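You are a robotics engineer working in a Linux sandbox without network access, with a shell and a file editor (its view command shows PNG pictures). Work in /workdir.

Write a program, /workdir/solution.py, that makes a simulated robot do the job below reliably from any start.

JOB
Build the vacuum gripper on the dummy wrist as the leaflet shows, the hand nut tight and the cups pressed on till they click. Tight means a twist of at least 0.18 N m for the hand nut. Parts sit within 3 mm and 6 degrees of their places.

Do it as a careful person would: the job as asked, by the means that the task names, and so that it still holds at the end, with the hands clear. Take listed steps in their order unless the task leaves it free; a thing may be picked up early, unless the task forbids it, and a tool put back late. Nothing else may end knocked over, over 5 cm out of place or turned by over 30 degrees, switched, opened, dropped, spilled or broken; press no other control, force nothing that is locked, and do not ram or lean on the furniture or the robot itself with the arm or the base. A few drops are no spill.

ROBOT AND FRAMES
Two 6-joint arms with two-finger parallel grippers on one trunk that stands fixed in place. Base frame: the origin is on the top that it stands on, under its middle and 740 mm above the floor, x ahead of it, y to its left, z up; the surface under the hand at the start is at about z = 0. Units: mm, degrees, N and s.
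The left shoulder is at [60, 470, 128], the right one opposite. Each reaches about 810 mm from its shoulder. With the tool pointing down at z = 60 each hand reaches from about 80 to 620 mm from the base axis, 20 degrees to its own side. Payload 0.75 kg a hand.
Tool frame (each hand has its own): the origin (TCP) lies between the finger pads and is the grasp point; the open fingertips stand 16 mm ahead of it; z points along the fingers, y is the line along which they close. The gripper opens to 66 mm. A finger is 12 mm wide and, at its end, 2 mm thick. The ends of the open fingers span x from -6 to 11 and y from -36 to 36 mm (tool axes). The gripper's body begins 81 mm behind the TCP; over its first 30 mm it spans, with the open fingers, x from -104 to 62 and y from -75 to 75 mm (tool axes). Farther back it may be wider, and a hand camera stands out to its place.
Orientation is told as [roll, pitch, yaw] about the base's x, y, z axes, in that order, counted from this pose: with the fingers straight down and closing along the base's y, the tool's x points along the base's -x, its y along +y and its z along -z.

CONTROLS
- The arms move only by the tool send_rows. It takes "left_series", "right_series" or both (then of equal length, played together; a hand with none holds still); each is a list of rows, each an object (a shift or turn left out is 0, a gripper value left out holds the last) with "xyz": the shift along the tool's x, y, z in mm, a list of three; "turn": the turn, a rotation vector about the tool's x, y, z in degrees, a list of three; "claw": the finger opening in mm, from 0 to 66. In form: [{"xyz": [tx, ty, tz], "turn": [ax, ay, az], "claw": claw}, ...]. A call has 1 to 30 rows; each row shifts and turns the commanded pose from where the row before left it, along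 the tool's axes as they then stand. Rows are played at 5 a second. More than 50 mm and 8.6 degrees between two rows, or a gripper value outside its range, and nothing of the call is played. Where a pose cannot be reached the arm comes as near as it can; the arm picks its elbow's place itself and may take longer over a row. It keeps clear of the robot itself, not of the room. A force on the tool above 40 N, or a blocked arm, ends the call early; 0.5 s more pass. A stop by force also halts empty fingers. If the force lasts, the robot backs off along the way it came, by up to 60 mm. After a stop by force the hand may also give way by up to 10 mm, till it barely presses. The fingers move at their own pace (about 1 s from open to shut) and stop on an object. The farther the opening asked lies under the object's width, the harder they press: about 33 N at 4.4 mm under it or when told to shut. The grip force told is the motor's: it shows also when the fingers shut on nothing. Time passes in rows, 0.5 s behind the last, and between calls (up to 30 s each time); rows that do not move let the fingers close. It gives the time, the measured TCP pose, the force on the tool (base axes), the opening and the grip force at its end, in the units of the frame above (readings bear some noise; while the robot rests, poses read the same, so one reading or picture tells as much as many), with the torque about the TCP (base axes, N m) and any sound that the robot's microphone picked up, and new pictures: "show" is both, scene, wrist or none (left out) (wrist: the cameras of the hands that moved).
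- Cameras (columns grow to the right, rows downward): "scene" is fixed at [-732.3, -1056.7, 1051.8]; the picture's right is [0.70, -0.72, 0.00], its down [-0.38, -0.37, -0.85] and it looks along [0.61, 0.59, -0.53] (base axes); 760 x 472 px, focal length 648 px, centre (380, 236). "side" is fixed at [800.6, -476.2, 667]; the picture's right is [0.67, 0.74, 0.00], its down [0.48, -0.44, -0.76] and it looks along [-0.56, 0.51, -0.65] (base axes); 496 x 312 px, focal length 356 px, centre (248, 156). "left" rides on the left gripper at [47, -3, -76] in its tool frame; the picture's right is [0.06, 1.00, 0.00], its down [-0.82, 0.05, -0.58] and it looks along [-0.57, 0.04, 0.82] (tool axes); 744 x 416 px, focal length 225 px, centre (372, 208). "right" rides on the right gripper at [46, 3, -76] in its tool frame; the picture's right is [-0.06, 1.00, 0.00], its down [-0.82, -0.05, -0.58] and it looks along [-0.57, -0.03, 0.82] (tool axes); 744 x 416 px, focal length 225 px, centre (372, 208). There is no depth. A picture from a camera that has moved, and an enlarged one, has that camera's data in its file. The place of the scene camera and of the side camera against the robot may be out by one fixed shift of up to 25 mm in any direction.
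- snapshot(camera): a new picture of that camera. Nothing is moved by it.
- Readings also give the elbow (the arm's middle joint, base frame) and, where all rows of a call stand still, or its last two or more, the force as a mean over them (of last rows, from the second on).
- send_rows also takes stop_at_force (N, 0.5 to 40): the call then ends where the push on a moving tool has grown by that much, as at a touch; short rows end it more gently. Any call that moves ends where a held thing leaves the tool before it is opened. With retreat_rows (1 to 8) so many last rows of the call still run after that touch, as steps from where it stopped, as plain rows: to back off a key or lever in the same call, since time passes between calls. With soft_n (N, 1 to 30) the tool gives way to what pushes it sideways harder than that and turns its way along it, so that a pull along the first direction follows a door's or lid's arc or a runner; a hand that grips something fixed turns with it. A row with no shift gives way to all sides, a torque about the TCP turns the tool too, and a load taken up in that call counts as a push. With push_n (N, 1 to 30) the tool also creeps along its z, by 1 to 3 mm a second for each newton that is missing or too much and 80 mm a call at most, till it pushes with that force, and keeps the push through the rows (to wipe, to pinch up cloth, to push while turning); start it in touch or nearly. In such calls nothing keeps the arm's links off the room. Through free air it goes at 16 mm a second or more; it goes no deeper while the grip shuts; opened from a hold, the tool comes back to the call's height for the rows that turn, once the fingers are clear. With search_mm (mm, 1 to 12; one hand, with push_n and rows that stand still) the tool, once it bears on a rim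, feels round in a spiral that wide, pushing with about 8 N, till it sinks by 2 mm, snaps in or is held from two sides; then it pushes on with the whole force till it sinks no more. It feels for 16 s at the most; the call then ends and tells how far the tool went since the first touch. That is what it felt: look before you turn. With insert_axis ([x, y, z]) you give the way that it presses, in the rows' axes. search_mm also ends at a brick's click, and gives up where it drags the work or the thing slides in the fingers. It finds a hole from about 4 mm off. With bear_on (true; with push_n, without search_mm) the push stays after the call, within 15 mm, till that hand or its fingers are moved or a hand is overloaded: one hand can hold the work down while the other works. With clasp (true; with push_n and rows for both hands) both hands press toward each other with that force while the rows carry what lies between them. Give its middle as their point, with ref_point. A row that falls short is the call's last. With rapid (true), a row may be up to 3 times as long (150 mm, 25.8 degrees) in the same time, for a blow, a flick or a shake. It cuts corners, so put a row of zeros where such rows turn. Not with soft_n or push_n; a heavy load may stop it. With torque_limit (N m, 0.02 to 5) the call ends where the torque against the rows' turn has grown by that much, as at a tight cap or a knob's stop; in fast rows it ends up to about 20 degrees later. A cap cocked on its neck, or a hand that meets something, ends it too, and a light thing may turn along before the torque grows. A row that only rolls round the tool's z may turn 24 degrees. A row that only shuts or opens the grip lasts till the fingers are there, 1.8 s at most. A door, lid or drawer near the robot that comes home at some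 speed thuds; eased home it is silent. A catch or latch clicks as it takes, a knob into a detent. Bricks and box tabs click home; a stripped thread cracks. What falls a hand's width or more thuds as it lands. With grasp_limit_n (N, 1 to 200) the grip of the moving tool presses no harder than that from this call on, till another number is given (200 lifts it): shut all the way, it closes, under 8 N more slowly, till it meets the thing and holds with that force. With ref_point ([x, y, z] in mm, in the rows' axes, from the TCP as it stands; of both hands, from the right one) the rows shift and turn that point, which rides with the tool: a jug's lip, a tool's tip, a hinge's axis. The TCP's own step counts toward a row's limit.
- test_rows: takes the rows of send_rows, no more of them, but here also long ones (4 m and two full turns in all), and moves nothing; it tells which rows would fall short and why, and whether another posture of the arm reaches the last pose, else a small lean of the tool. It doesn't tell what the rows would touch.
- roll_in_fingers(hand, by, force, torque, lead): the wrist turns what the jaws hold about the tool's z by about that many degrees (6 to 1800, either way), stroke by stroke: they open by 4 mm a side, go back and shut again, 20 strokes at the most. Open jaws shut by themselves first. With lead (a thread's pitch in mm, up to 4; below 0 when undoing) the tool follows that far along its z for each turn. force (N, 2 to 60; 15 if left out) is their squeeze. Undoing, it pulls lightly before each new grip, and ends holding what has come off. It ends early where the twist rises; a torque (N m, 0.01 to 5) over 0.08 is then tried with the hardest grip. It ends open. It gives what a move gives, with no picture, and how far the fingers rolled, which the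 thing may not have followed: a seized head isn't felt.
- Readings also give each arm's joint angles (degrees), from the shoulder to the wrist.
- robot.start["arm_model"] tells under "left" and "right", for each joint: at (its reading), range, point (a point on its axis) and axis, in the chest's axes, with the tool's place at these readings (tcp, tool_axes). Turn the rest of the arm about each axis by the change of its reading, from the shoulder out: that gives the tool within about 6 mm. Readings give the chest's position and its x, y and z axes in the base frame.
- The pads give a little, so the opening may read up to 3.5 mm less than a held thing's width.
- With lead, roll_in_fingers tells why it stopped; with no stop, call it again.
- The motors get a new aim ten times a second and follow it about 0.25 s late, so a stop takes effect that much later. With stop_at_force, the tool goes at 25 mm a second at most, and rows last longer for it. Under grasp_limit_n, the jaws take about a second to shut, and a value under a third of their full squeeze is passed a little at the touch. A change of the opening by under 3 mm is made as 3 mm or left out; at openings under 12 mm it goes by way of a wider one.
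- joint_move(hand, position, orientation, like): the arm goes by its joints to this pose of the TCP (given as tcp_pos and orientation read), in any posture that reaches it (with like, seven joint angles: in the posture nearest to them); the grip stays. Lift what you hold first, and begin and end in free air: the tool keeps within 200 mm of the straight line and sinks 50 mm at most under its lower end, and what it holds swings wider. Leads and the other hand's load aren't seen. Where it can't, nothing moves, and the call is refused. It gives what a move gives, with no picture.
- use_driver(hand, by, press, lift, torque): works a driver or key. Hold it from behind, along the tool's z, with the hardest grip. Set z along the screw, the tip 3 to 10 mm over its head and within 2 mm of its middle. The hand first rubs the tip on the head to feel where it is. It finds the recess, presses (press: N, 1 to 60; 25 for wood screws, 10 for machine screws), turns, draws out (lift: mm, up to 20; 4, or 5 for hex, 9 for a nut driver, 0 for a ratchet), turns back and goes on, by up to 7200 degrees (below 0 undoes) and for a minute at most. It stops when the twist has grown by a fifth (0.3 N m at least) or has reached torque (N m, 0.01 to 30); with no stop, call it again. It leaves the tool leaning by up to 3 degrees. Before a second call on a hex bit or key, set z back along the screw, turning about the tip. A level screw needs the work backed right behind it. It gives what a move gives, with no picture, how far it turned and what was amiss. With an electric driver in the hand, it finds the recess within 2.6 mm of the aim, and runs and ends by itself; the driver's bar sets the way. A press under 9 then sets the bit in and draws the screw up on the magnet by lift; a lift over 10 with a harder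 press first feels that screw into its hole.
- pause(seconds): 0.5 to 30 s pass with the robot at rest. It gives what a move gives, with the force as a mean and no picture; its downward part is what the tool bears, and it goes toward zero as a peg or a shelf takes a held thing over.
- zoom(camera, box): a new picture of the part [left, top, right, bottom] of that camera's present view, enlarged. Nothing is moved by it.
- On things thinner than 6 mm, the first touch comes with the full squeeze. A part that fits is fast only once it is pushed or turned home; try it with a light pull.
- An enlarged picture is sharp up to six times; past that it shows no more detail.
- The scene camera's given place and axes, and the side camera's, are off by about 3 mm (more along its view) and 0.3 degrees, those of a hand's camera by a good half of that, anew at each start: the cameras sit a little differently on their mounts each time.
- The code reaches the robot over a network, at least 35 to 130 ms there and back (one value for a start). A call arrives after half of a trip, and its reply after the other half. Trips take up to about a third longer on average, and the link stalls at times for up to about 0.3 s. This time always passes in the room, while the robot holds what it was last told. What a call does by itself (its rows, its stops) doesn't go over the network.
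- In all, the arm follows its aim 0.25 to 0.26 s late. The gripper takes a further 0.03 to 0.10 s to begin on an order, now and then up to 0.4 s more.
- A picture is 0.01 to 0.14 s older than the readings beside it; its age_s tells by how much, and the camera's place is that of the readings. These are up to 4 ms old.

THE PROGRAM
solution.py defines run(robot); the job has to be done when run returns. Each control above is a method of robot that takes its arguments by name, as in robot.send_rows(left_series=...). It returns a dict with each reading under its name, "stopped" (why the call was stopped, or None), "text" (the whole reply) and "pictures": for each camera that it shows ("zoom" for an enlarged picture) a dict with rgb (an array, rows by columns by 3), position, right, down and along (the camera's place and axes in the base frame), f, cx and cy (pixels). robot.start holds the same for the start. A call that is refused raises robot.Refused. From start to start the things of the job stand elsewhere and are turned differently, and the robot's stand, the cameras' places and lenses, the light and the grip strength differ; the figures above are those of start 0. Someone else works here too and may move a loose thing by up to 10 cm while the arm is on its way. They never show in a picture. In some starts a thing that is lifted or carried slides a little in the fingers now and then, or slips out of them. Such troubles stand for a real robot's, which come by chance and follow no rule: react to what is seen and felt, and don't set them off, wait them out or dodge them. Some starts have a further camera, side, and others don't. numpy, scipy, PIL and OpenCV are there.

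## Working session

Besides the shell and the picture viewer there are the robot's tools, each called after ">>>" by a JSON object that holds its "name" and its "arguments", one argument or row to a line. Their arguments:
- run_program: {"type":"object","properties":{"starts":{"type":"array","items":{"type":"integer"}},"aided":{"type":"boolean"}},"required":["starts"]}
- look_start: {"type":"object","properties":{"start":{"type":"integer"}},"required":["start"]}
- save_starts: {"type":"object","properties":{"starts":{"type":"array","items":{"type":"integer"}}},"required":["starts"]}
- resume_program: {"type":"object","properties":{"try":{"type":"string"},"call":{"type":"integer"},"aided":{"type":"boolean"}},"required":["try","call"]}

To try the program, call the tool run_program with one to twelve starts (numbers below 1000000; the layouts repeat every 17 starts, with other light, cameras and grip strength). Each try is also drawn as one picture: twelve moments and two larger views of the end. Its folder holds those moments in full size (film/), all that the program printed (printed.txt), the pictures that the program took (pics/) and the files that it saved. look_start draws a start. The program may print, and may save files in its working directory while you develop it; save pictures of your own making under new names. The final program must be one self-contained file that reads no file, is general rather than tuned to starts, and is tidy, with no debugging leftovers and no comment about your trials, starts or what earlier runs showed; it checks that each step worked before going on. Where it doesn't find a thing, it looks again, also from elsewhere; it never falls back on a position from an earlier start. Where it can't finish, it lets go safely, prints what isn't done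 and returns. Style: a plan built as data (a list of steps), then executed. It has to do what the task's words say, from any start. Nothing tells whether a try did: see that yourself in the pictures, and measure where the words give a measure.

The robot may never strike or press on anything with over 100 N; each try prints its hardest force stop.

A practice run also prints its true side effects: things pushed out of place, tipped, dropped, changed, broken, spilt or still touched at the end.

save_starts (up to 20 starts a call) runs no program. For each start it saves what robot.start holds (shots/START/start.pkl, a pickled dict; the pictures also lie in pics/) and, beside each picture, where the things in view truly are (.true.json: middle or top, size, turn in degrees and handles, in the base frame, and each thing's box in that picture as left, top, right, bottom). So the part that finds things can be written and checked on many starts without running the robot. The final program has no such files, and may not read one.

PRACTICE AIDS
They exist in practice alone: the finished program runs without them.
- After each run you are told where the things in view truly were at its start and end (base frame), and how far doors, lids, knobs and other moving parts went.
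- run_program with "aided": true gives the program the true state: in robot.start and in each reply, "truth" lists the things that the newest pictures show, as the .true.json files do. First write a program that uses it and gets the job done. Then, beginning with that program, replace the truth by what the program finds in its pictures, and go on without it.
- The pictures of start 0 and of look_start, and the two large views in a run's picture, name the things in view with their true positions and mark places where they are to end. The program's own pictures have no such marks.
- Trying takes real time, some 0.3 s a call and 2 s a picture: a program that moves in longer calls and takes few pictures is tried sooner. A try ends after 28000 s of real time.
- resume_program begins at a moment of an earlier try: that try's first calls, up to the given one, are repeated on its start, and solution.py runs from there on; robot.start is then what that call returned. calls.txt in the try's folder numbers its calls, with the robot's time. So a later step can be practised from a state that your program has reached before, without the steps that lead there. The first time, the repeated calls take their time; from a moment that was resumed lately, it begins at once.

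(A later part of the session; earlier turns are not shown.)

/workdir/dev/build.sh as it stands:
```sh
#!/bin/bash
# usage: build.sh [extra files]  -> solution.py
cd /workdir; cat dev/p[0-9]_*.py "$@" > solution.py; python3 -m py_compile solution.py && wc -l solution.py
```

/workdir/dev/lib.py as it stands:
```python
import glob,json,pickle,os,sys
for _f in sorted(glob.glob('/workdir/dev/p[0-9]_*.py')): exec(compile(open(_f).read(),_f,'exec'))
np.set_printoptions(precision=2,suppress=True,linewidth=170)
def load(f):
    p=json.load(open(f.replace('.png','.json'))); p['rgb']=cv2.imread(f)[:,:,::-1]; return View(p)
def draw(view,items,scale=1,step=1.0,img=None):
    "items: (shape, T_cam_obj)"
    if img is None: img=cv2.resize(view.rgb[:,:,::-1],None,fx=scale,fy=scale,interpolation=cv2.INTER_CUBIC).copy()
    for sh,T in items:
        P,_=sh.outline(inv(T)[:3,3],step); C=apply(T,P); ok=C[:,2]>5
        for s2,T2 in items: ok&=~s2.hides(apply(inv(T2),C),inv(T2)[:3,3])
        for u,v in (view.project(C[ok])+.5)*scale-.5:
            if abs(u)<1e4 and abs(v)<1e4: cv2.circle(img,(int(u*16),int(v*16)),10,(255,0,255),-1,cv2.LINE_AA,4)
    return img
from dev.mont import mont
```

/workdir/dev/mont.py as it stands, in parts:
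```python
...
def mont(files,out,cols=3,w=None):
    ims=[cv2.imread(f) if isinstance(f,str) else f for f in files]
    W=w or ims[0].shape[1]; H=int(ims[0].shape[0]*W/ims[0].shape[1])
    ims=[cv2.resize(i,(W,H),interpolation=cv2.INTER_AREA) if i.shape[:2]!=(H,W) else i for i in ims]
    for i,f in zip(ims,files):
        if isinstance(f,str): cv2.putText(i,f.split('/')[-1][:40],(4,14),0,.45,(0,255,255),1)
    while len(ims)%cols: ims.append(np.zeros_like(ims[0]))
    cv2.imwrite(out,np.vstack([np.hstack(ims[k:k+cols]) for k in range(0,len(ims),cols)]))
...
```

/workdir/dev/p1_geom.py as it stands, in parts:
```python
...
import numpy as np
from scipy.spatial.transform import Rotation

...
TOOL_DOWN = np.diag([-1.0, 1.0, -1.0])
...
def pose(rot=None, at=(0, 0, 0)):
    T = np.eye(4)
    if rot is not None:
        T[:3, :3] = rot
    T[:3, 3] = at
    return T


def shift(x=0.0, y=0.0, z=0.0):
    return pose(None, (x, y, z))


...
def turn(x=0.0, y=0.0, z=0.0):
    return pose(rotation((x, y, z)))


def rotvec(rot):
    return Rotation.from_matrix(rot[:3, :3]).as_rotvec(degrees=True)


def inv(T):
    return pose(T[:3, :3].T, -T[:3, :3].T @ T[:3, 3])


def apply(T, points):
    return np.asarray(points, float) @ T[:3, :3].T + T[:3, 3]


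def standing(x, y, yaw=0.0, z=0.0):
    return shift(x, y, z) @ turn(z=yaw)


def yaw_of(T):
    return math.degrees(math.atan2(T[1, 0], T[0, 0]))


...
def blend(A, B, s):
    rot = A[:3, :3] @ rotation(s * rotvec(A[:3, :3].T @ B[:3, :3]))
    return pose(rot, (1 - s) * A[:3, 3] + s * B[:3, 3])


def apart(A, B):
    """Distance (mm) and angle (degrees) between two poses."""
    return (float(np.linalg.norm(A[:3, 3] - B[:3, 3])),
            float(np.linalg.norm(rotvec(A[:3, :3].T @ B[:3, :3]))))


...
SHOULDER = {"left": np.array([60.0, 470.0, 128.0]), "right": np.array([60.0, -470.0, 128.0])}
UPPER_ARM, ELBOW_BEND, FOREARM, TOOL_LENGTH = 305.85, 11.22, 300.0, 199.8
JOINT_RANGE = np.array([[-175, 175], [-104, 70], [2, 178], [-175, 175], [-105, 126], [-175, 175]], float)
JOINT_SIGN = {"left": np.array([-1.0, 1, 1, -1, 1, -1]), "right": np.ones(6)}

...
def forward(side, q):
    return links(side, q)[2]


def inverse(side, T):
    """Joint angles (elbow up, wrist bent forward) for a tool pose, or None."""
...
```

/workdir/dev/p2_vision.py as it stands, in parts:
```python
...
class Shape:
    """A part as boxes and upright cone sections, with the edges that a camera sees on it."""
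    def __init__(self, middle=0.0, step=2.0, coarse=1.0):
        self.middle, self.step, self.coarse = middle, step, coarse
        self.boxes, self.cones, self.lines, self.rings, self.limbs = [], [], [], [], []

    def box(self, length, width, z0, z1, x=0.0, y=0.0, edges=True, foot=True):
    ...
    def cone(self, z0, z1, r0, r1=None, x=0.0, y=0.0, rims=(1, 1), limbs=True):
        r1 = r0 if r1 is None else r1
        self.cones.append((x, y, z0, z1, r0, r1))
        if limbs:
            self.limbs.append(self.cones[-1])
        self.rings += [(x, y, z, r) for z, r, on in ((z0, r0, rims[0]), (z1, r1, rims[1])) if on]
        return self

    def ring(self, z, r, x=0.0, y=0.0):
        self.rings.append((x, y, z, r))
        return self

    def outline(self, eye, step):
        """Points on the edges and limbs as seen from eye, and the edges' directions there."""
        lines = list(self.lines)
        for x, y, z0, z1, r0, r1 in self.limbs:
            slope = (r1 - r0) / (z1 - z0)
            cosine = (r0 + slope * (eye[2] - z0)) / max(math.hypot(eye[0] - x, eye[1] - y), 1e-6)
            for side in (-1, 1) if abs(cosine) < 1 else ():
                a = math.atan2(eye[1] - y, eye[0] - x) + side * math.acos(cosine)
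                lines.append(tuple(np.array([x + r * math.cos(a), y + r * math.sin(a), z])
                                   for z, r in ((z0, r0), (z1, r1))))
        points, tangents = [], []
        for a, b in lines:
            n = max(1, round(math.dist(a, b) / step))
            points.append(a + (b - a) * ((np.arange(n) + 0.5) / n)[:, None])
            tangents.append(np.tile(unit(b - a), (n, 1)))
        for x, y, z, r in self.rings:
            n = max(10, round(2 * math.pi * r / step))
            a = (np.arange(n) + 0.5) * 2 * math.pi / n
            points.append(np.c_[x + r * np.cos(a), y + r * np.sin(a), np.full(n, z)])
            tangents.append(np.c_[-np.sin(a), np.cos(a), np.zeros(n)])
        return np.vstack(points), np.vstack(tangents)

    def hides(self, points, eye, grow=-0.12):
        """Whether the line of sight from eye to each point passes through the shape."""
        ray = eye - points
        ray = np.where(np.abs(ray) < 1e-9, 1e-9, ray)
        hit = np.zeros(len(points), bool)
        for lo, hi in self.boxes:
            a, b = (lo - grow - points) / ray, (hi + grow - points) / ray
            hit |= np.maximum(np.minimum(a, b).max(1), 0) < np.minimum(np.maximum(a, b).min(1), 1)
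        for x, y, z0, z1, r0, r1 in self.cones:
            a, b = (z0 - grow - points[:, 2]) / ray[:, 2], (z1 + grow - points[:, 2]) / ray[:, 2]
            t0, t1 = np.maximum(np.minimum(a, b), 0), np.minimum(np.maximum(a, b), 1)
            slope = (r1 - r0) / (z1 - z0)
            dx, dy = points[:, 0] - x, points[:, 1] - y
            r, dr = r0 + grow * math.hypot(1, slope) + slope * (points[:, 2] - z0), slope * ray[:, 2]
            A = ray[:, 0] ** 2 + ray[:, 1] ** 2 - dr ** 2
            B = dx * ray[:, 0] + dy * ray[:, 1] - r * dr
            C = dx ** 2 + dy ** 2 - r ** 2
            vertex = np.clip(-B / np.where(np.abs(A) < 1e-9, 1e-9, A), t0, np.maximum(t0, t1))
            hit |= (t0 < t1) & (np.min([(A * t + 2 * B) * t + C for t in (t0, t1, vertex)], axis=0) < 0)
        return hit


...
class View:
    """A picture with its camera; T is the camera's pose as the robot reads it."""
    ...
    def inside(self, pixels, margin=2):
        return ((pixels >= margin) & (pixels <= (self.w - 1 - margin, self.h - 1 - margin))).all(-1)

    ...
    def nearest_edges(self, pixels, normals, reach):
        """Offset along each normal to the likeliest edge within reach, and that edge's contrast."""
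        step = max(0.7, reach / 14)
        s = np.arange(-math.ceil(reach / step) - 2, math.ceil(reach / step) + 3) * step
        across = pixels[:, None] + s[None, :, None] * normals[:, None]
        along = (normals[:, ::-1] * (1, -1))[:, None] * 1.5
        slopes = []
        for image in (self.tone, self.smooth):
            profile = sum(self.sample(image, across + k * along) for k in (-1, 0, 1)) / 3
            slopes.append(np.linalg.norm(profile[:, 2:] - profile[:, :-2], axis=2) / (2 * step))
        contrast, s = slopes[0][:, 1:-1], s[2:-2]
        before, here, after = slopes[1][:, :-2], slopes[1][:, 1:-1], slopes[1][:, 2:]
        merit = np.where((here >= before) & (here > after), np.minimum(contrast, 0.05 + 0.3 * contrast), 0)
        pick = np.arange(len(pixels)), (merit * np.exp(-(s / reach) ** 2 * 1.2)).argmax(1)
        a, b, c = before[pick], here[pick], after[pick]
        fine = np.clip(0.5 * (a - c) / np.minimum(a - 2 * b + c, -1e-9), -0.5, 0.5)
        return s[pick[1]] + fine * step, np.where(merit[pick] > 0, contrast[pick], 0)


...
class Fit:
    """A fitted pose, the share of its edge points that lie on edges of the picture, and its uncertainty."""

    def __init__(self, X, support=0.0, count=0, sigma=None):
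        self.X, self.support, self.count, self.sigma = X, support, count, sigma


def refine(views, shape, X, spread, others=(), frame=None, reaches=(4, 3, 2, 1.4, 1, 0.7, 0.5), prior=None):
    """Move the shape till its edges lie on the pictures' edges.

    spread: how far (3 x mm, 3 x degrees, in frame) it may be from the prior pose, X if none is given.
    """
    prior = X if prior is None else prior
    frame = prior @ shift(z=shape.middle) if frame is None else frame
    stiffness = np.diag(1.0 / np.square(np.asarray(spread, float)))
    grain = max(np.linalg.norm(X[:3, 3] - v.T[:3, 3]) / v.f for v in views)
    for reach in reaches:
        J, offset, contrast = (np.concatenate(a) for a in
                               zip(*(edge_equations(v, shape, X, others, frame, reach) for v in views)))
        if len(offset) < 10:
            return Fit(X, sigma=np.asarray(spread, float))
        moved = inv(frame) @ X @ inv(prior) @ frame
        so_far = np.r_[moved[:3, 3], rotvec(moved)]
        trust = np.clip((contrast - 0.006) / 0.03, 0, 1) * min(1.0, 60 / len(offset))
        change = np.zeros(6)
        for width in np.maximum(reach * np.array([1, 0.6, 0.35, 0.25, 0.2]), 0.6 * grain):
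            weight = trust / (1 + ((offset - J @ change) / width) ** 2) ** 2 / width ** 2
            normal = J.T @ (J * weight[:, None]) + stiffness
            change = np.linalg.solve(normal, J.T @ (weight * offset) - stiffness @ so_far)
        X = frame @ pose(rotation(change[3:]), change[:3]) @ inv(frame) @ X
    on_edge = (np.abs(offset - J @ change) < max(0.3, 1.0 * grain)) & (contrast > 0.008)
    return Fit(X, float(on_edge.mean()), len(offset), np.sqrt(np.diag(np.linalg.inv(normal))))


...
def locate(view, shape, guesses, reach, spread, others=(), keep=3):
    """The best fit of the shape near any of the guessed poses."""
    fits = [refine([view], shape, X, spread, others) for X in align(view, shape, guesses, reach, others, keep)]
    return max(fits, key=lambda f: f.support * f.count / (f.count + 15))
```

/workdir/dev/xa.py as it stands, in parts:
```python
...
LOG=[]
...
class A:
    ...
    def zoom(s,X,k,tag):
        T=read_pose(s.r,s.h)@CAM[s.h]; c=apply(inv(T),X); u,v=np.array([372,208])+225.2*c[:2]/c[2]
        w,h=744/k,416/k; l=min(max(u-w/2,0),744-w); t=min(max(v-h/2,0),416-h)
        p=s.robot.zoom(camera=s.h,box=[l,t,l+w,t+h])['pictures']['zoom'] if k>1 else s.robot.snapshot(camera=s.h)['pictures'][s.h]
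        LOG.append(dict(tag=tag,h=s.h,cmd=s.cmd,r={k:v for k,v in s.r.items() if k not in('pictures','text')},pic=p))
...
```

View /workdir/pics/fing.png

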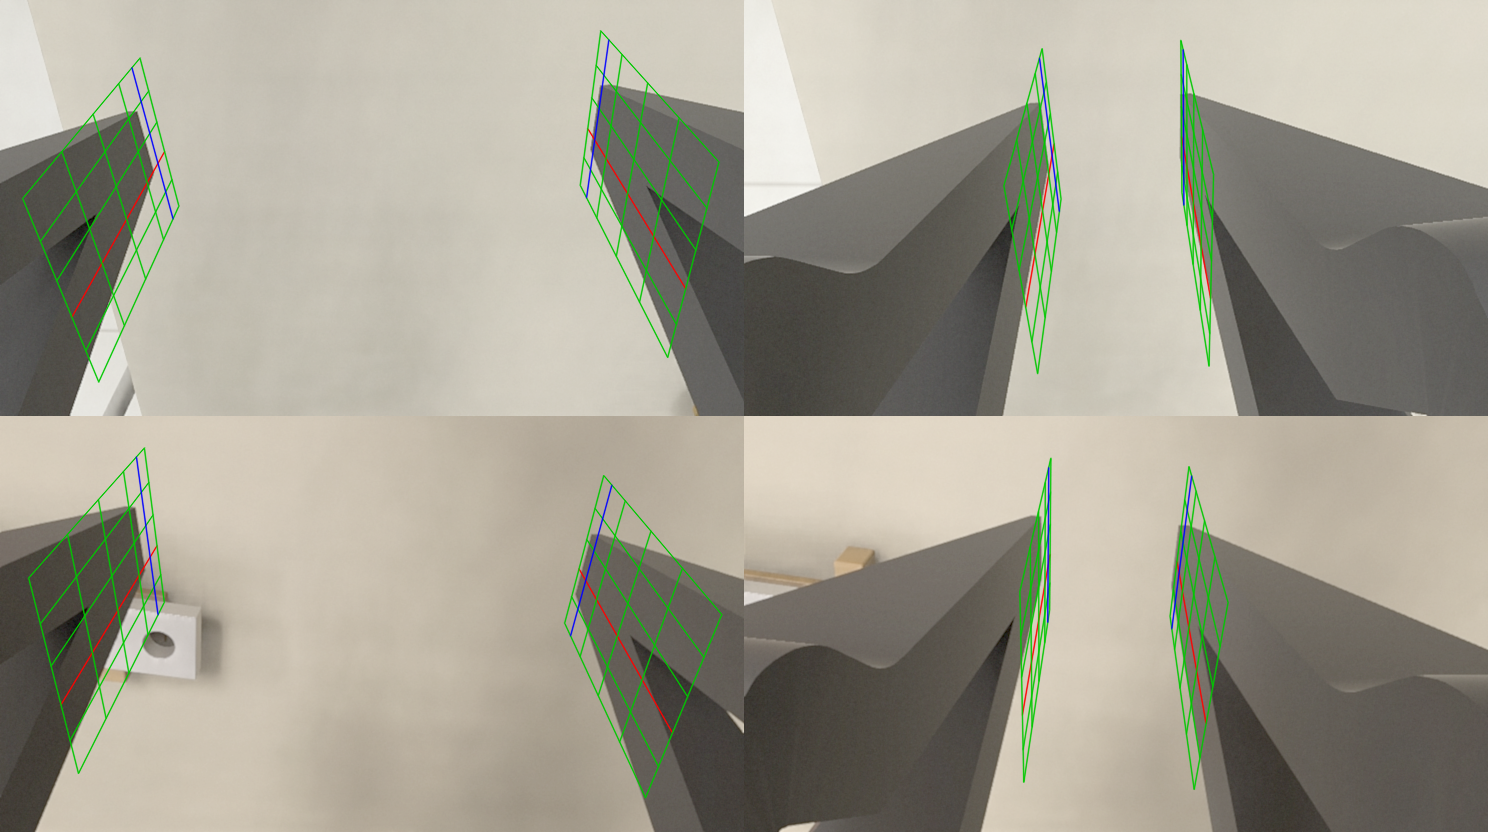

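```bash
cd /workdir; python3 - <<'E'
import re
s=open('dev/p1_geom.py').read()
s=s.replace("from scipy.spatial.transform","from scipy.spatial import ConvexHull\nfrom scipy.spatial.transform")
s=s.replace('''def apart(A, B):''','''def twist(T):
    """A small motion as three shifts and three turns."""
    return np.r_[T[:3, 3], rotvec(T)]


def slopes(function, x, step=0.01):
    """The derivatives of a vector function at x, a column for each input."""
    here = function(x)
    return np.array([function(x + step * e) - here for e in np.eye(len(x))]).T / step


def apart(A, B):''')
s+='''

def posture(side, T, slack=0.0):
    """Joint angles for a tool pose, if they keep clear of the joints' ends and of a straight arm."""
    q = inverse(side, T)
    if q is None or (q < JOINT_RANGE[:, 0] + slack).any() or (q > JOINT_RANGE[:, 1] - slack).any():
        return None
    return q
'''
s=s.replace("JOINT_RANGE = np.array([[-175, 175], [-104, 70], [2, 178], [-175, 175], [-105, 126], [-175, 175]], float)\nJOINT_SIGN = {\"left\": np.array([-1.0, 1, 1, -1, 1, -1]), \"right\": np.ones(6)}",
"JOINT_RANGE = np.array([[-170, 170], [-100, 66], [24, 172], [-170, 170], [8, 122], [-170, 170]], float)")
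open('dev/p1_geom.py','w').write(s)

s=open('dev/p2_vision.py').read()
s=s.replace("self.boxes, self.cones, self.lines, self.rings, self.limbs = [], [], [], [], []","self.boxes, self.cones, self.hulls, self.lines, self.rings, self.limbs = [], [], [], [], [], []")
s=s.replace('''    def outline(self, eye, step):''','''    def hull(self, corners):
        self.hulls.append(np.unique(ConvexHull(corners).equations.round(6), axis=0))
        return self

    def add(self, other, x=0.0, z=0.0):
        self.boxes += [(lo + (x, 0, z), hi + (x, 0, z)) for lo, hi in other.boxes]
        self.lines += [(a + (x, 0, z), b + (x, 0, z)) for a, b in other.lines]
        self.rings += [tuple(np.add(ring, (x, 0, z, 0))) for ring in other.rings]
        self.cones += [tuple(np.add(cone, (x, 0, z, z, 0, 0))) for cone in other.cones]
        self.limbs += [tuple(np.add(cone, (x, 0, z, z, 0, 0))) for cone in other.limbs]
        return self

    @functools.cached_property
    def cloud(self):
        """Points all over the surface."""
        gap, points = 2.5 * self.step + 1, []
        for lo, hi in self.boxes:
            ticks = [np.linspace(a, b, math.ceil((b - a) / gap) + 1) for a, b in zip(lo, hi)]
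            grid = np.stack(np.meshgrid(*ticks), -1).reshape(-1, 3)
            points.append(grid[((grid == lo) | (grid == hi)).any(1)])
        for x, y, z0, z1, r0, r1 in self.cones:
            a = np.linspace(0, 2 * math.pi, max(8, round(2 * math.pi * max(r0, r1) / gap)), endpoint=False)
            for s in np.linspace(0, 1, math.ceil((z1 - z0) / gap) + 1):
                r = r0 + s * (r1 - r0)
                points.append(np.c_[x + r * np.cos(a), y + r * np.sin(a), np.full(len(a), z0 + s * (z1 - z0))])
        return np.vstack(points)

    def distance(self, points):
        """About how far the nearest of the points is from the shape; negative inside."""
        gaps = [np.maximum(lo - points, points - hi).max(1) for lo, hi in self.boxes]
        gaps += [(points @ planes[:, :3].T + planes[:, 3]).max(1) for planes in self.hulls]
        for x, y, z0, z1, r0, r1 in self.cones:
            beside = np.hypot(points[:, 0] - x, points[:, 1] - y) - max(r0, r1)
            gaps.append(np.maximum(beside, np.maximum(z0 - points[:, 2], points[:, 2] - z1)))
        return float(np.min(gaps, initial=1000.0))

    def outline(self, eye, step):''')
s=s.replace('''        for x, y, z0, z1, r0, r1 in self.cones:
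            a, b = (z0 - grow''','''        for planes in self.hulls:
            rate = ray @ planes[:, :3].T + 1e-12
            t = (grow - points @ planes[:, :3].T - planes[:, 3]) / rate
            hit |= np.where(rate < 0, t, 0).max(1, initial=0) < np.where(rate > 0, t, 1).min(1, initial=1)
        for x, y, z0, z1, r0, r1 in self.cones:
            a, b = (z0 - grow''')
s=s.replace('''    def __init__(self, X, support=0.0, count=0, sigma=None):
        self.X, self.support, self.count, self.sigma = X, support, count, sigma''','''    def __init__(self, X, support=0.0, count=0, covariance=None):
        self.X, self.support, self.count, self.covariance = X, support, count, covariance
        self.score = support * count / (count + 15)''')
s=s.replace("return Fit(X, sigma=np.asarray(spread, float))","return Fit(X)")
s=s.replace("len(offset), np.sqrt(np.diag(np.linalg.inv(normal))))","len(offset), np.linalg.inv(normal))")
s=s.replace('''        moved = inv(frame) @ X @ inv(prior) @ frame
        so_far = np.r_[moved[:3, 3], rotvec(moved)]''','''        so_far = twist(inv(frame) @ X @ inv(prior) @ frame)''')
s=s.replace("key=lambda f: f.support * f.count / (f.count + 15))","key=lambda f: f.score)")
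s=s.replace("slopes = []","rises = []").replace("slopes.append","rises.append").replace("slopes[0]","rises[0]").replace("slopes[1]","rises[1]")
open('dev/p2_vision.py','w').write(s)
s=open('dev/p1_geom.py').read(); open('dev/p1_geom.py','w').write("import functools\n"+s)
E
cat > dev/p3_parts.py <<'E'


# ---------------------------------------------------------------- the parts and the hand

SOCKETS = (-87.0, -47.0, 47.0, 87.0)


def wrist_shape():
    s = Shape(25, 2.5).box(109.75, 89.72, 0, 7.7, foot=False).cone(7.7, 33, 25.1, rims=(0, 0)).cone(33, 42, 31.5)
    s.cone(42, 98.5, 3.9, rims=(0, 0)).cone(98.5, 100, 3.9, 2.96, rims=(0, 1), limbs=False)
    for x in (-1, 1):
        s.cone(42, 67.5, 3, x=19 * x, rims=(0, 0)).cone(67.5, 69, 3, 1.95, x=19 * x, rims=(0, 1), limbs=False)
        s.ring(10.6, 4, 45.2 * x, 35.1).ring(10.6, 4, 45.2 * x, -35.1)
    return s


def drilled_bar(length, width, height, holes, step=2.5):
    s = Shape(height / 2, step).box(length, width, 0, height)
    for x, r in holes:
        for at in {x, -x}:
            s.ring(height, r, at)
    return s


def stem_shape():
    s = Shape(25, 1.0, 0.5).cone(0, 11.34, 5.91, rims=(1, 0)).ring(4.03, 5.91).ring(6.13, 5.91)
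    s.cone(11.34, 15.46, 9).cone(15.46, 41, 5, rims=(0, 0)).cone(41, 42.68, 5, 4.07, rims=(0, 1), limbs=False)
    return s.cone(42.68, 49.5, 3.49, rims=(0, 0)).cone(49.5, 51, 3.49, 2.48, rims=(0, 1), limbs=False).ring(51, 1.44)


def nut_shape():
    s = Shape(9, 1.2, 0.6).cone(0, 6.2, 7.75, rims=(1, 0)).cone(6.2, 17.6, 14)
    return s.cone(17.6, 18, 14, 4.26, rims=(0, 1), limbs=False)


def cup_shape():
    s = Shape(12, 1.2, 0.6).cone(0, 8, 7.8, rims=(1, 0)).cone(8, 13, 7.8, 13.45, rims=(0, 1))
    return s.cone(13, 18, 13.45, 8, rims=(0, 0), limbs=False).cone(18, 24, 8, 15, rims=(0, 1), limbs=False)


FINGERTIP, PAD_MIDDLE = 15.5, 2.5
FINGER = ((FINGERTIP, -3, 9, 2), (-5, -11, 13, 8), (-25, -19, 20, 14), (-47, -28, 28, 19), (-75, -21, 21, 19))


@functools.lru_cache(maxsize=None)
def hand_shape(gap):
    """The gripper in its tool frame: two fingers, rail, camera, bracket and wrist."""
    s = Shape(step=6.0)
    for side in (-1, 1):
        s.hull([(x, side * (gap / 2 + y), z) for z, x0, x1, thick in FINGER for x in (x0, x1) for y in (0, thick)])
    return s


BODY = (Shape(step=6.0).box(44, 152, -98, -74).box(42, 22, -96, -71, x=42).box(78, 48, -136, -92, x=-79)
        .box(76, 70, -235, -86, x=-3))
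POLE = Shape(step=5.0).cone(0, 120, 48).cone(120, 450, 25, x=-15)
WRIST = wrist_shape()
HOLDER = drilled_bar(170, 40, 17, ((20, 6.5), (60, 6.5)))
REST = Shape(7, 2.5).box(170, 50, 0, 14)


class Kind:
    """A kind of part: its shape, how it is gripped and where it ends up."""

    def __init__(self, name, shape, width, grip_z, grip_depth, seat, entry, round_=False, pad=PAD_MIDDLE):
        self.name, self.shape, self.width, self.round = name, shape, width, round_
        self.grip_z, self.grip_depth, self.pad = grip_z, grip_depth, pad
        self.seat, self.entry = seat, entry

    def grip(self, lean):
        """The tool's pose in the part's frame, its fingers leaning by that angle."""
        depth = self.grip_depth - 5 * abs(math.tan(math.radians(lean))) * (self.grip_depth < 6)
        return shift(z=self.grip_z) @ turn(y=-lean) @ pose(TOOL_DOWN) @ shift(-self.pad, 0, depth - FINGERTIP)


ADAPTER = Kind("adapter", drilled_bar(58, 49.9, 15.8, ((0, 4.46), (19, 3.47)), 2.0), 50, 10, 6.5, 42, 100)
MANIFOLD = Kind("manifold", drilled_bar(200, 36, 21.9, ((0, 4.14), (19, 3.1), (47, 6.04), (87, 6.04))),
                36, 13, 9, 58, 100)
STEM = Kind("stem", stem_shape(), 10, 31, 11, 68.6, 80, True)
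STRIP = Kind("strip", drilled_bar(200, 26, 8, ((0, 4.4), (47, 5.5), (87, 5.5))), 26, 5, 5.9, 84.1, 119.6)
NUT = Kind("nut", nut_shape(), 28, 12, 7, 92.1, 100, True, pad=0.0)
CUP = Kind("cup", cup_shape(), 30, 17, 8, 111.5, 119.6, True)
E
cat > dev/p4_arm.py <<'E'


# ---------------------------------------------------------------- where the hands truly are

class Reckoning:
    """A Kalman filter for what the readings miss, with the dummy wrist as its landmark.

    For each arm: lasting joint offsets, offsets that go with the posture, and the camera's shift on its mount.
    """

    LASTING = (1.5, 1.5, 1.5, 4.0, 3.0, 3.0)
    PASSING = (0.15, 0.25, 0.25, 0.3, 0.3, 0.2)
    FIRST = {"left": 0, "right": 15}

    def __init__(self):
        self.x = np.zeros(33)
        self.P = np.diag(np.square(2 * (self.LASTING + self.PASSING + (1.2, 1.2, 1.2)) + (100.0, 100.0, 30.0)))
        self.last = {}

    def offsets(self, side, x=None):
        own = (self.x if x is None else x)[self.FIRST[side]:]
        return own[:6] + own[6:12]

    def mount_shift(self, side, x=None):
        return shift(*(self.x if x is None else x)[self.FIRST[side] + 12:][:3])

    def camera(self, arm, q, x=None):
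        return forward(arm.side, q + self.offsets(arm.side, x)) @ self.mount_shift(arm.side, x) @ arm.mount

    def wrist(self, x=None):
        return standing(*(self.x if x is None else x)[30:])

    def observe(self, arm, view, shape, fit, level=None):
        """Learn from the fitted wrist, or from a part that stands upright at that level; False if it cannot be."""
        passing = np.arange(6, 12) + self.FIRST[arm.side]
        travel = np.linalg.norm((view.q - self.last.get(arm.side, view.q)) * (1, 1, 1, 1, 1, 0.3))
        fade, noise = np.ones(33), np.zeros(33)
        fade[passing] = math.exp(-0.01 - travel / 80)
        noise[passing] = (1 - fade[passing] ** 2) * np.square(self.PASSING)
        noise[30:] = 0.01
        start, P = self.x * fade, self.P * np.outer(fade, fade) + np.diag(noise)

        middle = shift(z=shape.middle)
        seen = inv(view.T) @ fit.X @ middle
        upright = standing(fit.X[0, 3], fit.X[1, 3], yaw_of(fit.X), level or 0.0)
        rows = np.arange(6) if level is None else np.arange(2, 5)

        def misfit(x):
            expected = self.wrist(x) if level is None else upright
            return twist(inv(expected @ middle) @ self.camera(arm, view.q, x) @ seen)[rows]

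        sight = np.r_[0.003 * inv(seen)[:3, 3], 0, 0, 0]
        R = (fit.covariance + np.outer(sight, sight) + np.diag([0.01] * 3 + [0.01] * 3))[np.ix_(rows, rows)]
        x = start
        for _ in range(3):
            H = slopes(misfit, x)
            surprise = H @ (x - start) - misfit(x)
            spread = np.linalg.inv(H @ P @ H.T + R)
            x = start + P @ H.T @ spread @ surprise
        self.chi = surprise @ spread @ surprise
        if self.chi > 100:
            return False
        self.x, self.P, self.last[arm.side] = x, P - P @ H.T @ spread @ H @ P, view.q
        view.T = self.camera(arm, view.q)
        fit.X = view.T @ seen @ inv(middle)
        return True


# ---------------------------------------------------------------- moving an arm

class Trouble(Exception):
    """A step did not go as planned."""


class Arm:
    """One arm: keeps track of its command and makes up for the friction of its joints."""

    def __init__(self, robot, side, reckoning):
        self.robot, self.side, self.reckoning = robot, side, reckoning
        # how far a reading stays off the command while its joint turns forward, and backward
        self.lag = np.array([[-0.17, 0.15, 0.17, -0.15, 0.0, -0.2], [0.15, 1.8, 0.9, 0.15, 0.15, 0.15]])
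        self.take(robot.start)
        self.aim = self.q - self.lag.mean(0)
        self.picture = robot.start["pictures"][side]
        self.mount = inv(forward(side, self.q)) @ View(self.picture).T
        self.lens = {key: self.picture[key] for key in ("f", "cx", "cy")}
        self.size = np.array(self.picture["rgb"].shape[1::-1], float)

    def take(self, reply):
        self.reply, side = reply, self.side
        rot = Rotation.from_euler("xyz", reply[side + "_orientation"], degrees=True).as_matrix()
        self.q = inverse(side, pose(rot @ TOOL_DOWN, reply[side + "_tcp_pos"]))
        self.gap = reply[side + "_finger_gap"]
        self.force = np.array(reply[side + "_contact_force"])
        return reply

    @property
    def T(self):
        return forward(self.side, self.q + self.reckoning.offsets(self.side))

    @property
    def lens_pose(self):
        """The camera in the tool frame."""
        return self.reckoning.mount_shift(self.side) @ self.mount

    def hand(self):
        """The fingers as something that hides things from the camera."""
        return hand_shape(round(self.gap)), self.T

    def reading_for(self, T):
        q = inverse(self.side, T)
        if q is None:
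            raise Trouble("a pose is out of reach")
        return q - self.reckoning.offsets(self.side)

    def rows(self, aims, pace):
        rows, q = [], self.aim
        for aim in aims:
            n = max(1, math.ceil(np.abs(aim - q).max() / (7.0 * pace)))
            while True:
                poses = [forward(self.side, q + (aim - q) * k / n) for k in range(n + 1)]
                steps = [twist(inv(a) @ b) for a, b in zip(poses, poses[1:])]
                if all(np.linalg.norm(s[:3]) < 45 * pace and np.linalg.norm(s[3:]) < 8.2 * pace for s in steps):
                    break
                n += 1
            rows += [{"xyz": s[:3].tolist(), "turn": s[3:].tolist()} for s in steps]
            q = aim
        return rows

    def send(self, rows, **options):
        return self.take(self.robot.send_rows(**{self.side + "_series": rows}, **options))

    def command(self, aims, pace=1.0, **options):
        """Play these joint commands one after the other."""
        rows = self.rows(aims, pace)
        self.aim = aims[-1]
        for k in range(0, len(rows), 30):
            if self.send(rows[k:k + 30], **options)["stopped"]:
                self.aim = self.q - self.lag.mean(0)
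                raise Trouble("the move was stopped: " + str(self.reply["stopped"]))

    def follow(self, readings, pace=1.0, free=True, **options):
        """Take the joints through these readings, leading each by its friction."""
        aims, q, lag, way = [], self.q, self.q - self.aim, np.zeros(6)
        for goal in readings:
            moving = np.abs(goal - q) > 0.02
            way = np.where(moving, np.sign(goal - q), way)
            ahead = np.where(way > 0, self.lag[0], np.where(way < 0, self.lag[1], lag))
            if np.abs(ahead - lag).max() > 0.3:
                aims.append(q - (0.8 * ahead + 0.2 * lag))
            q, lag = np.where(moving, goal, q), ahead
            aims.append(q - lag)
        before = self.q
        self.command(aims, pace, **options)
        if free:
            for j in np.flatnonzero((self.q - before) * way > 0.04):
                miss = np.clip(self.q[j] - q[j], -0.4, 0.4)
                self.lag[:, j] += miss * np.where((way[j] > 0, way[j] < 0), 0.6, 0.2)

    def line(self, goal, step=12.0, start=None):
        """Readings along the straight line to a pose."""
        start = self.T if start is None else start
        distance, angle = apart(start, goal)
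        n = max(1, math.ceil(max(distance, 5 * angle) / step))
        return [self.reading_for(blend(start, goal, k / n)) for k in range(1, n + 1)]

    def slide(self, goal, step=12.0, **options):
        self.follow(self.line(goal, step), **options)

    def settle(self, goal, frame, within, tries=8):
        """Nudge the tool till frame, which rides on it, is where goal puts it; the wrist does the fine part."""
        within = np.asarray(within, float)

        def miss(q):
            tool = forward(self.side, q + self.reckoning.offsets(self.side))
            return twist(inv(goal @ frame) @ tool @ frame) / within

        for _ in range(tries):
            off = miss(self.q)
            if np.abs(off).max() < 1:
                return True
            J = slopes(miss, self.q)
            for joints in ([3, 4, 5], [1, 3, 4, 5], [0, 3, 4, 5], [0, 1, 3, 4, 5], [1, 2, 3, 4, 5], list(range(6))):
                change = np.zeros(6)
                change[joints] = np.linalg.lstsq(J[:, joints], -off, rcond=None)[0]
                if np.abs(off + J @ change).max() < 0.7:
                    break
            self.follow([self.q + change / 2, self.q + change])
        return np.abs(miss(self.q)).max() < 1

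    def resume_command(self):
        """Give the arm a known command again, in free air."""
        self.aim = self.q - self.lag.mean(0)
        T = forward(self.side, self.aim)
        angles = Rotation.from_matrix(T[:3, :3] @ TOOL_DOWN).as_euler("xyz", degrees=True)
        self.take(self.robot.joint_move(hand=self.side, position=T[:3, 3].tolist(), orientation=angles.tolist()))

    def claw(self, gap, **options):
        self.send([{"claw": float(np.clip(gap, 0, 66))}], **options)

    def look(self, points=None, margin=8.0):
        """A picture, enlarged on these points (base frame) if any are given."""
        low, high = np.zeros(2), self.size
        if points is not None:
            near = apply(inv(self.T @ self.lens_pose), points)
            near = near[near[:, 2] > 20]
            if len(near):
                pixels = (self.lens["cx"], self.lens["cy"]) + self.lens["f"] * near[:, :2] / near[:, 2:]
                rim = margin * self.lens["f"] / np.median(near[:, 2])
                low, high = np.clip(pixels.min(0) - rim, 0, self.size), np.clip(pixels.max(0) + rim, 0, self.size)
        size = self.size * max(((high - low) / self.size).max(), 1 / 6)
        if size[0] > 0.85 * self.size[0]:
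            picture = self.robot.snapshot(camera=self.side)["pictures"][self.side]
        else:
            corner = np.clip((low + high - size) / 2, 0, self.size - size)
            picture = self.robot.zoom(camera=self.side, box=[*corner.tolist(), *(corner + size).tolist()])
            picture = picture["pictures"]["zoom"]
        view = View(picture)
        view.q = self.q = inverse(self.side, view.T @ inv(self.mount))
        view.T = self.reckoning.camera(self, view.q)
        return view
E
cat > dev/x6.py <<'E'
import pickle
def hand(x,y,z,yaw,tilt=0): return standing(x,y,yaw,z)@turn(y=-tilt)@pose(TOOL_DOWN)
def run(robot):
    K=Reckoning(); arms={h:Arm(robot,h,K) for h in('left','right')}; LOG=[]
    park=lambda a:hand(260,np.sign(SHOULDER[a.side][1])*480,300,0)
    for a in sorted(arms.values(),key=lambda a:-abs(a.T[1,3])):
        a.follow([a.reading_for(park(a))]); a.resume_command()
    for h,a in arms.items():
        sg=1 if h=='left' else -1
        for x,y,z,yaw,tilt in[(230,170,330,0,-20),(260,170,330,0,5),(290,170,330,0,30),(290,170,330,0,55)]:
            a.follow([a.reading_for(hand(x,sg*y,z,yaw,tilt))]); v=a.look()
            LOG.append(dict(h=h,q=v.q,rgb=v.rgb,f=v.f,centre=v.centre,mount=a.mount,T=v.T,aim=a.aim))
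        a.follow([a.reading_for(park(a))])
    pickle.dump((robot.start.get('truth'),LOG),open('log.pkl','wb'))
E
dev/build.sh dev/x6.py; dev/py - <<'E'
from dev.lib import *
def hand(x,y,z,yaw,tilt=0): return standing(x,y,yaw,z)@turn(y=-tilt)@pose(TOOL_DOWN)
for x,y,z,yaw,tilt in[(230,170,330,0,-20),(260,170,330,0,5),(290,170,330,0,30),(290,170,330,0,55),(260,480,300,0,0),(260,170,280,-50,0)]: print(inverse('left',hand(x,y,z,yaw,tilt)))
E
```

```text
736 solution.py
[-51.53   7.99  62.35 -18.22 121.1  -59.44]
[-58.67   1.91  67.97   4.48 107.46 -57.23]
[-66.56  -4.54  80.8   27.31  90.71 -63.03]
[-77.53  -9.83  97.75  54.07  81.02 -81.07]
[  2.86 -28.16 102.85   0.   105.31   2.86]
[-56.31   1.1   78.72   0.   100.17  -6.31]
```

>>> {"name": "run_program", "arguments": {
  "starts": [117,104,107,111,115,116],
  "aided": true
}}

```text
start 117: the program ran to its end; ended at 29 s after 22 calls; force stops 0; side effects: none; picture: runs/012_start117/film.png
truly, at the start (base frame, mm): wrist adapter middle [179.0, 100.0, 8.0], turned -179.0 degrees; vacuum manifold middle [350.0, 232.0, 11.0], turned -57.0 degrees; cup stem middle [349.0, -337.0, 26.0], turned -93.0 degrees; cup stem middle [164.0, -246.0, 26.0], turned -141.0 degrees; cup stem middle [401.0, 13.0, 26.0], turned 5.0 degrees; cup stem middle [159.0, -178.0, 7.0], turned -66.0 degrees; clamp strip middle [111.0, 228.0, 18.0], turned -87.0 degrees; hand nut middle [251.0, 79.0, 9.0], turned 120.0 degrees; suction cup middle [391.0, -108.0, 12.0], turned 0.0 degrees; suction cup middle [115.0, -272.0, 12.0], turned 175.0 degrees; suction cup middle [117.0, -42.0, 12.0], turned 120.0 degrees; suction cup middle [322.0, -250.0, 12.0], turned -49.0 degrees; leaflet middle [572.0, 27.0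, 133.0], turned -80.0 degrees; stem holder middle [229.0, -231.0, 9.0], turned -96.0 degrees; strip rest middle [111.0, 228.0, 7.0], turned -87.0 degrees
truly, at the end (base frame, mm): wrist adapter middle [179.0, 100.0, 8.0], turned -179.0 degrees; vacuum manifold middle [350.0, 232.0, 11.0], turned -57.0 degrees; cup stem middle [349.0, -337.0, 26.0], turned -93.0 degrees; cup stem middle [164.0, -246.0, 26.0], turned -141.0 degrees; cup stem middle [401.0, 13.0, 26.0], turned 5.0 degrees; cup stem middle [159.0, -178.0, 7.0], turned -66.0 degrees; clamp strip middle [111.0, 228.0, 18.0], turned -87.0 degrees; hand nut middle [251.0, 79.0, 9.0], turned 120.0 degrees; suction cup middle [391.0, -108.0, 12.0], turned 0.0 degrees; suction cup middle [115.0, -272.0, 12.0], turned 175.0 degrees; suction cup middle [117.0, -42.0, 12.0], turned 120.0 degrees; suction cup middle [322.0, -250.0, 12.0], turned -49.0 degrees; stem holder middle [229.0, -231.0, 9.0], turned -96.0 degrees; strip rest middle [111.0, 228.0, 7.0], turned -87.0 degrees

start 104: the program ran to its end; ended at 30 s after 22 calls; force stops 0; side effects: none; picture: runs/012_start104/film.png
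truly, at the start (base frame, mm): wrist adapter middle [121.0, 72.0, 8.0], turned -54.0 degrees; vacuum manifold middle [356.0, 200.0, 11.0], turned 94.0 degrees; cup stem middle [351.0, -247.0, 26.0], turned -167.0 degrees; cup stem middle [341.0, -153.0, 26.0], turned 10.0 degrees; cup stem middle [237.0, -284.0, 26.0], turned 100.0 degrees; cup stem middle [293.0, -218.0, 26.0], turned -45.0 degrees; clamp strip middle [235.0, 229.0, 18.0], turned -122.0 degrees; hand nut middle [135.0, -89.0, 9.0], turned 50.0 degrees; suction cup middle [190.0, -353.0, 12.0], turned -88.0 degrees; suction cup middle [115.0, -299.0, 12.0], turned -136.0 degrees; suction cup middle [436.0, -238.0, 12.0], turned 32.0 degrees; suction cup middle [210.0, -224.0, 12.0], turned -55.0 degrees; stem holder middle [305.0, -355.0, 9.0], turned -90.0 degrees; leaflet middle [575.0, -163.0, 133.0], turned -90.0 degrees; strip rest middle [235.0, 229.0, 7.0], turned -122.0 degrees
truly, at the end (base frame, mm): wrist adapter middle [121.0, 72.0, 8.0], turned -54.0 degrees; vacuum manifold middle [356.0, 200.0, 11.0], turned 94.0 degrees; cup stem middle [351.0, -247.0, 26.0], turned -167.0 degrees; cup stem middle [341.0, -153.0, 26.0], turned 10.0 degrees; cup stem middle [237.0, -284.0, 26.0], turned 100.0 degrees; cup stem middle [293.0, -218.0, 26.0], turned -45.0 degrees; clamp strip middle [235.0, 229.0, 18.0], turned -122.0 degrees; hand nut middle [135.0, -89.0, 9.0], turned 50.0 degrees; suction cup middle [190.0, -353.0, 12.0], turned -88.0 degrees; suction cup middle [115.0, -299.0, 12.0], turned -136.0 degrees; suction cup middle [436.0, -238.0, 12.0], turned 32.0 degrees; suction cup middle [210.0, -224.0, 12.0], turned -55.0 degrees; stem holder middle [305.0, -355.0, 9.0],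 turned -90.0 degrees; strip rest middle [235.0, 229.0, 7.0], turned -122.0 degrees

start 107: the program ran to its end; ended at 30 s after 22 calls; force stops 0; side effects: none; picture: runs/012_start107/film.png
truly, at the start (base frame, mm): wrist adapter middle [281.0, 91.0, 8.0], turned -130.0 degrees; vacuum manifold middle [415.0, 216.0, 11.0], turned -173.0 degrees; cup stem middle [364.0, -239.0, 26.0], turned 132.0 degrees; cup stem middle [373.0, -173.0, 26.0], turned -24.0 degrees; cup stem middle [217.0, -397.0, 26.0], turned -146.0 degrees; cup stem middle [242.0, -236.0, 26.0], turned -59.0 degrees; clamp strip middle [215.0, 268.0, 18.0], turned -78.0 degrees; hand nut middle [278.0, -177.0, 9.0], turned 131.0 degrees; suction cup middle [378.0, 1.0, 12.0], turned -52.0 degrees; suction cup middle [396.0, -374.0, 12.0], turned -140.0 degrees; suction cup middle [85.0, -214.0, 12.0], turned 33.0 degrees; suction cup middle [384.0, -113.0, 12.0], turned 74.0 degrees; stem holder middle [305.0, -305.0, 9.0], turned -90.0 degrees; leaflet middle [564.0, -157.0, 133.0], turned -86.0 degrees; strip rest middle [215.0, 268.0, 7.0], turned -78.0 degrees
truly, at the end (base frame, mm): wrist adapter middle [281.0, 91.0, 8.0], turned -130.0 degrees; vacuum manifold middle [415.0, 216.0, 11.0], turned -173.0 degrees; cup stem middle [364.0, -239.0, 26.0], turned 132.0 degrees; cup stem middle [373.0, -173.0, 26.0], turned -24.0 degrees; cup stem middle [217.0, -397.0, 26.0], turned -146.0 degrees; cup stem middle [242.0, -236.0, 26.0], turned -59.0 degrees; clamp strip middle [215.0, 268.0, 18.0], turned -78.0 degrees; hand nut middle [278.0, -177.0, 9.0], turned 131.0 degrees; suction cup middle [378.0, 1.0, 12.0], turned -52.0 degrees; suction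 cup middle [396.0, -374.0, 12.0], turned -140.0 degrees; suction cup middle [85.0, -214.0, 12.0], turned 33.0 degrees; suction cup middle [384.0, -113.0, 12.0], turned 74.0 degrees; stem holder middle [305.0, -305.0, 9.0], turned -90.0 degrees; strip rest middle [215.0, 268.0, 7.0], turned -78.0 degrees

start 111: the program ran to its end; ended at 29 s after 22 calls; force stops 0; side effects: none; picture: runs/012_start111/film.png
truly, at the start (base frame, mm): wrist adapter middle [102.0, 24.0, 8.0], turned -162.0 degrees; vacuum manifold middle [323.0, 257.0, 11.0], turned -100.0 degrees; cup stem middle [283.0, -78.0, 26.0], turned -34.0 degrees; cup stem middle [368.0, -298.0, 26.0], turned -45.0 degrees; cup stem middle [166.0, 124.0, 26.0], turned 25.0 degrees; cup stem middle [125.0, -265.0, 26.0], turned -23.0 degrees; clamp strip middle [164.0, 263.0, 18.0], turned -56.0 degrees; hand nut middle [369.0, 95.0, 9.0], turned 14.0 degrees; suction cup middle [220.0, -208.0, 12.0], turned -27.0 degrees; suction cup middle [361.0, 27.0, 12.0], turned -103.0 degrees; suction cup middle [391.0, -37.0, 12.0], turned -145.0 degrees; suction cup middle [386.0, -386.0, 12.0], turned -65.0 degrees; stem holder middle [305.0, -205.0, 9.0], turned -90.0 degrees; strip rest middle [164.0, 263.0, 7.0], turned -56.0 degrees; leaflet middle [580.0, 29.0, 133.0], turned -103.0 degrees
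truly, at the end (base frame, mm): wrist adapter middle [102.0, 24.0, 8.0], turned -162.0 degrees; vacuum manifold middle [323.0, 257.0, 11.0], turned -100.0 degrees; cup stem middle [283.0, -78.0, 26.0], turned -34.0 degrees; cup stem middle [368.0, -298.0, 26.0], turned -45.0 degrees; cup stem middle [166.0, 124.0, 26.0], turned 25.0 degrees; cup stem middle [125.0, -265.0, 26.0], turned -23.0 degrees; clamp strip middle [164.0, 263.0, 18.0], turned -56.0 degrees; hand nut middle [369.0, 95.0, 9.0], turned 14.0 degrees; suction cup middle [220.0, -208.0, 12.0], turned -27.0 degrees; suction cup middle [361.0, 27.0, 12.0], turned -103.0 degrees; suction cup middle [391.0, -37.0, 12.0], turned -145.0 degrees; suction cup middle [386.0, -386.0, 12.0], turned -65.0 degrees; strip rest middle [164.0, 263.0, 7.0], turned -56.0 degrees; stem holder middle [305.0, -205.0, 9.0], turned -90.0 degrees

start 115: the program ran to its end; ended at 29 s after 22 calls; force stops 0; side effects: none; picture: runs/012_start115/film.png
truly, at the start (base frame, mm): wrist adapter middle [193.0, 11.0, 8.0], turned 166.0 degrees; vacuum manifold middle [463.0, 232.0, 11.0], turned 14.0 degrees; cup stem middle [245.0, -151.0, 26.0], turned -168.0 degrees; cup stem middle [374.0, -182.0, 26.0], turned 166.0 degrees; cup stem middle [319.0, -181.0, 26.0], turned -111.0 degrees; cup stem middle [168.0, -81.0, 26.0], turned 173.0 degrees; clamp strip middle [219.0, 194.0, 18.0], turned -117.0 degrees; hand nut middle [502.0, 320.0, 9.0], turned 128.0 degrees; suction cup middle [523.0, -356.0, 12.0], turned -111.0 degrees; suction cup middle [193.0, -262.0, 12.0], turned 26.0 degrees; suction cup middle [289.0, -395.0, 12.0], turned 52.0 degrees; suction cup middle [155.0,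 -207.0, 12.0], turned 57.0 degrees; stem holder middle [355.0, -305.0, 9.0], turned -90.0 degrees; strip rest middle [219.0, 194.0, 7.0], turned -117.0 degrees; leaflet middle [609.0, -89.0, 133.0], turned -75.0 degrees
truly, at the end (base frame, mm): wrist adapter middle [193.0, 11.0, 8.0], turned 166.0 degrees; vacuum manifold middle [463.0, 232.0, 11.0], turned 14.0 degrees; cup stem middle [245.0, -151.0, 26.0], turned -168.0 degrees; cup stem middle [374.0, -182.0, 26.0], turned 166.0 degrees; cup stem middle [319.0, -181.0, 26.0], turned -111.0 degrees; cup stem middle [168.0, -81.0, 26.0], turned 173.0 degrees; clamp strip middle [219.0, 194.0, 18.0], turned -117.0 degrees; hand nut middle [502.0, 320.0, 9.0], turned 128.0 degrees; suction cup middle [523.0, -356.0, 12.0], turned -111.0 degrees; suction cup middle [193.0, -262.0, 12.0], turned 26.0 degrees; suction cup middle [289.0, -395.0, 12.0], turned 52.0 degrees; suction cup middle [155.0, -207.0, 12.0], turned 57.0 degrees; stem holder middle [355.0, -305.0, 9.0], turned -90.0 degrees; strip rest middle [219.0, 194.0, 7.0], turned -117.0 degrees

start 116: the program ran to its end; ended at 26 s after 22 calls; force stops 0; side effects: none; picture: runs/012_start116/film.png
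truly, at the start (base frame, mm): wrist adapter middle [287.0, -211.0, 8.0], turned -141.0 degrees; vacuum manifold middle [285.0, 127.0, 11.0], turned 111.0 degrees; cup stem middle [339.0, -47.0, 26.0], turned 110.0 degrees; cup stem middle [335.0, -326.0, 26.0], turned 32.0 degrees; cup stem middle [130.0, -363.0, 26.0], turned -156.0 degrees; cup stem middle [182.0, -278.0, 26.0], turned -89.0 degrees; clamp strip middle [136.0, 206.0, 18.0], turned -100.0 degrees; hand nut middle [13.0, -207.0, 9.0], turned -162.0 degrees; suction cup middle [187.0, 11.0, 12.0], turned -108.0 degrees; suction cup middle [285.0, -56.0, 12.0], turned -73.0 degrees; suction cup middle [91.0, -190.0, 12.0], turned -104.0 degrees; suction cup middle [83.0, -131.0, 12.0], turned -118.0 degrees; stem holder middle [255.0, -355.0, 9.0], turned -90.0 degrees; leaflet middle [518.0, -188.0, 133.0], turned -103.0 degrees; strip rest middle [136.0, 206.0, 7.0], turned -100.0 degrees
truly, at the end (base frame, mm): wrist adapter middle [287.0, -211.0, 8.0], turned -141.0 degrees; vacuum manifold middle [285.0, 127.0, 11.0], turned 111.0 degrees; cup stem middle [339.0, -47.0, 26.0], turned 110.0 degrees; cup stem middle [335.0, -326.0, 26.0], turned 32.0 degrees; cup stem middle [130.0, -363.0, 26.0], turned -156.0 degrees; cup stem middle [182.0, -278.0, 26.0], turned -89.0 degrees; clamp strip middle [136.0, 206.0, 18.0], turned -100.0 degrees; hand nut middle [13.0, -207.0, 9.0], turned -162.0 degrees; suction cup middle [187.0, 11.0, 12.0], turned -108.0 degrees; suction cup middle [285.0, -56.0, 12.0], turned -73.0 degrees; suction cup middle [91.0, -190.0, 12.0], turned -104.0 degrees; suction cup middle [83.0, -131.0, 12.0], turned -118.0 degrees; stem holder middle [255.0, -355.0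, 9.0], turned -90.0 degrees; strip rest middle [136.0, 206.0, 7.0], turned -100.0 degrees; leaflet middle [518.0, -188.0, 133.0], turned -103.0 degrees
```

```bash
cd /workdir; cat >> dev/lib.py <<'E'
def view_of(l):
    T=l['T']; v=View(dict(rgb=l['rgb'],f=l['f'],cx=l['centre'][0]+.5,cy=l['centre'][1]+.5,right=T[:3,0],down=T[:3,1],along=T[:3,2],position=T[:3,3])); v.q=l['q']; return v
E
cat > /tmp/f.py <<'E'
from dev.lib import *
ims=[]
for s,idx in((117,(0,1,2,3)),(104,(4,5,6,7)),(115,(0,5,2,7))):
    T,L=pickle.load(open(f'runs/012_start{s}/log.pkl','rb'))
    ims+=[np.ascontiguousarray(L[i]['rgb'][:240,:,::-1]) for i in idx]
mont(ims,'pics/a.png',2)
E
dev/py /tmp/f.py
```

```text
(no output)
```

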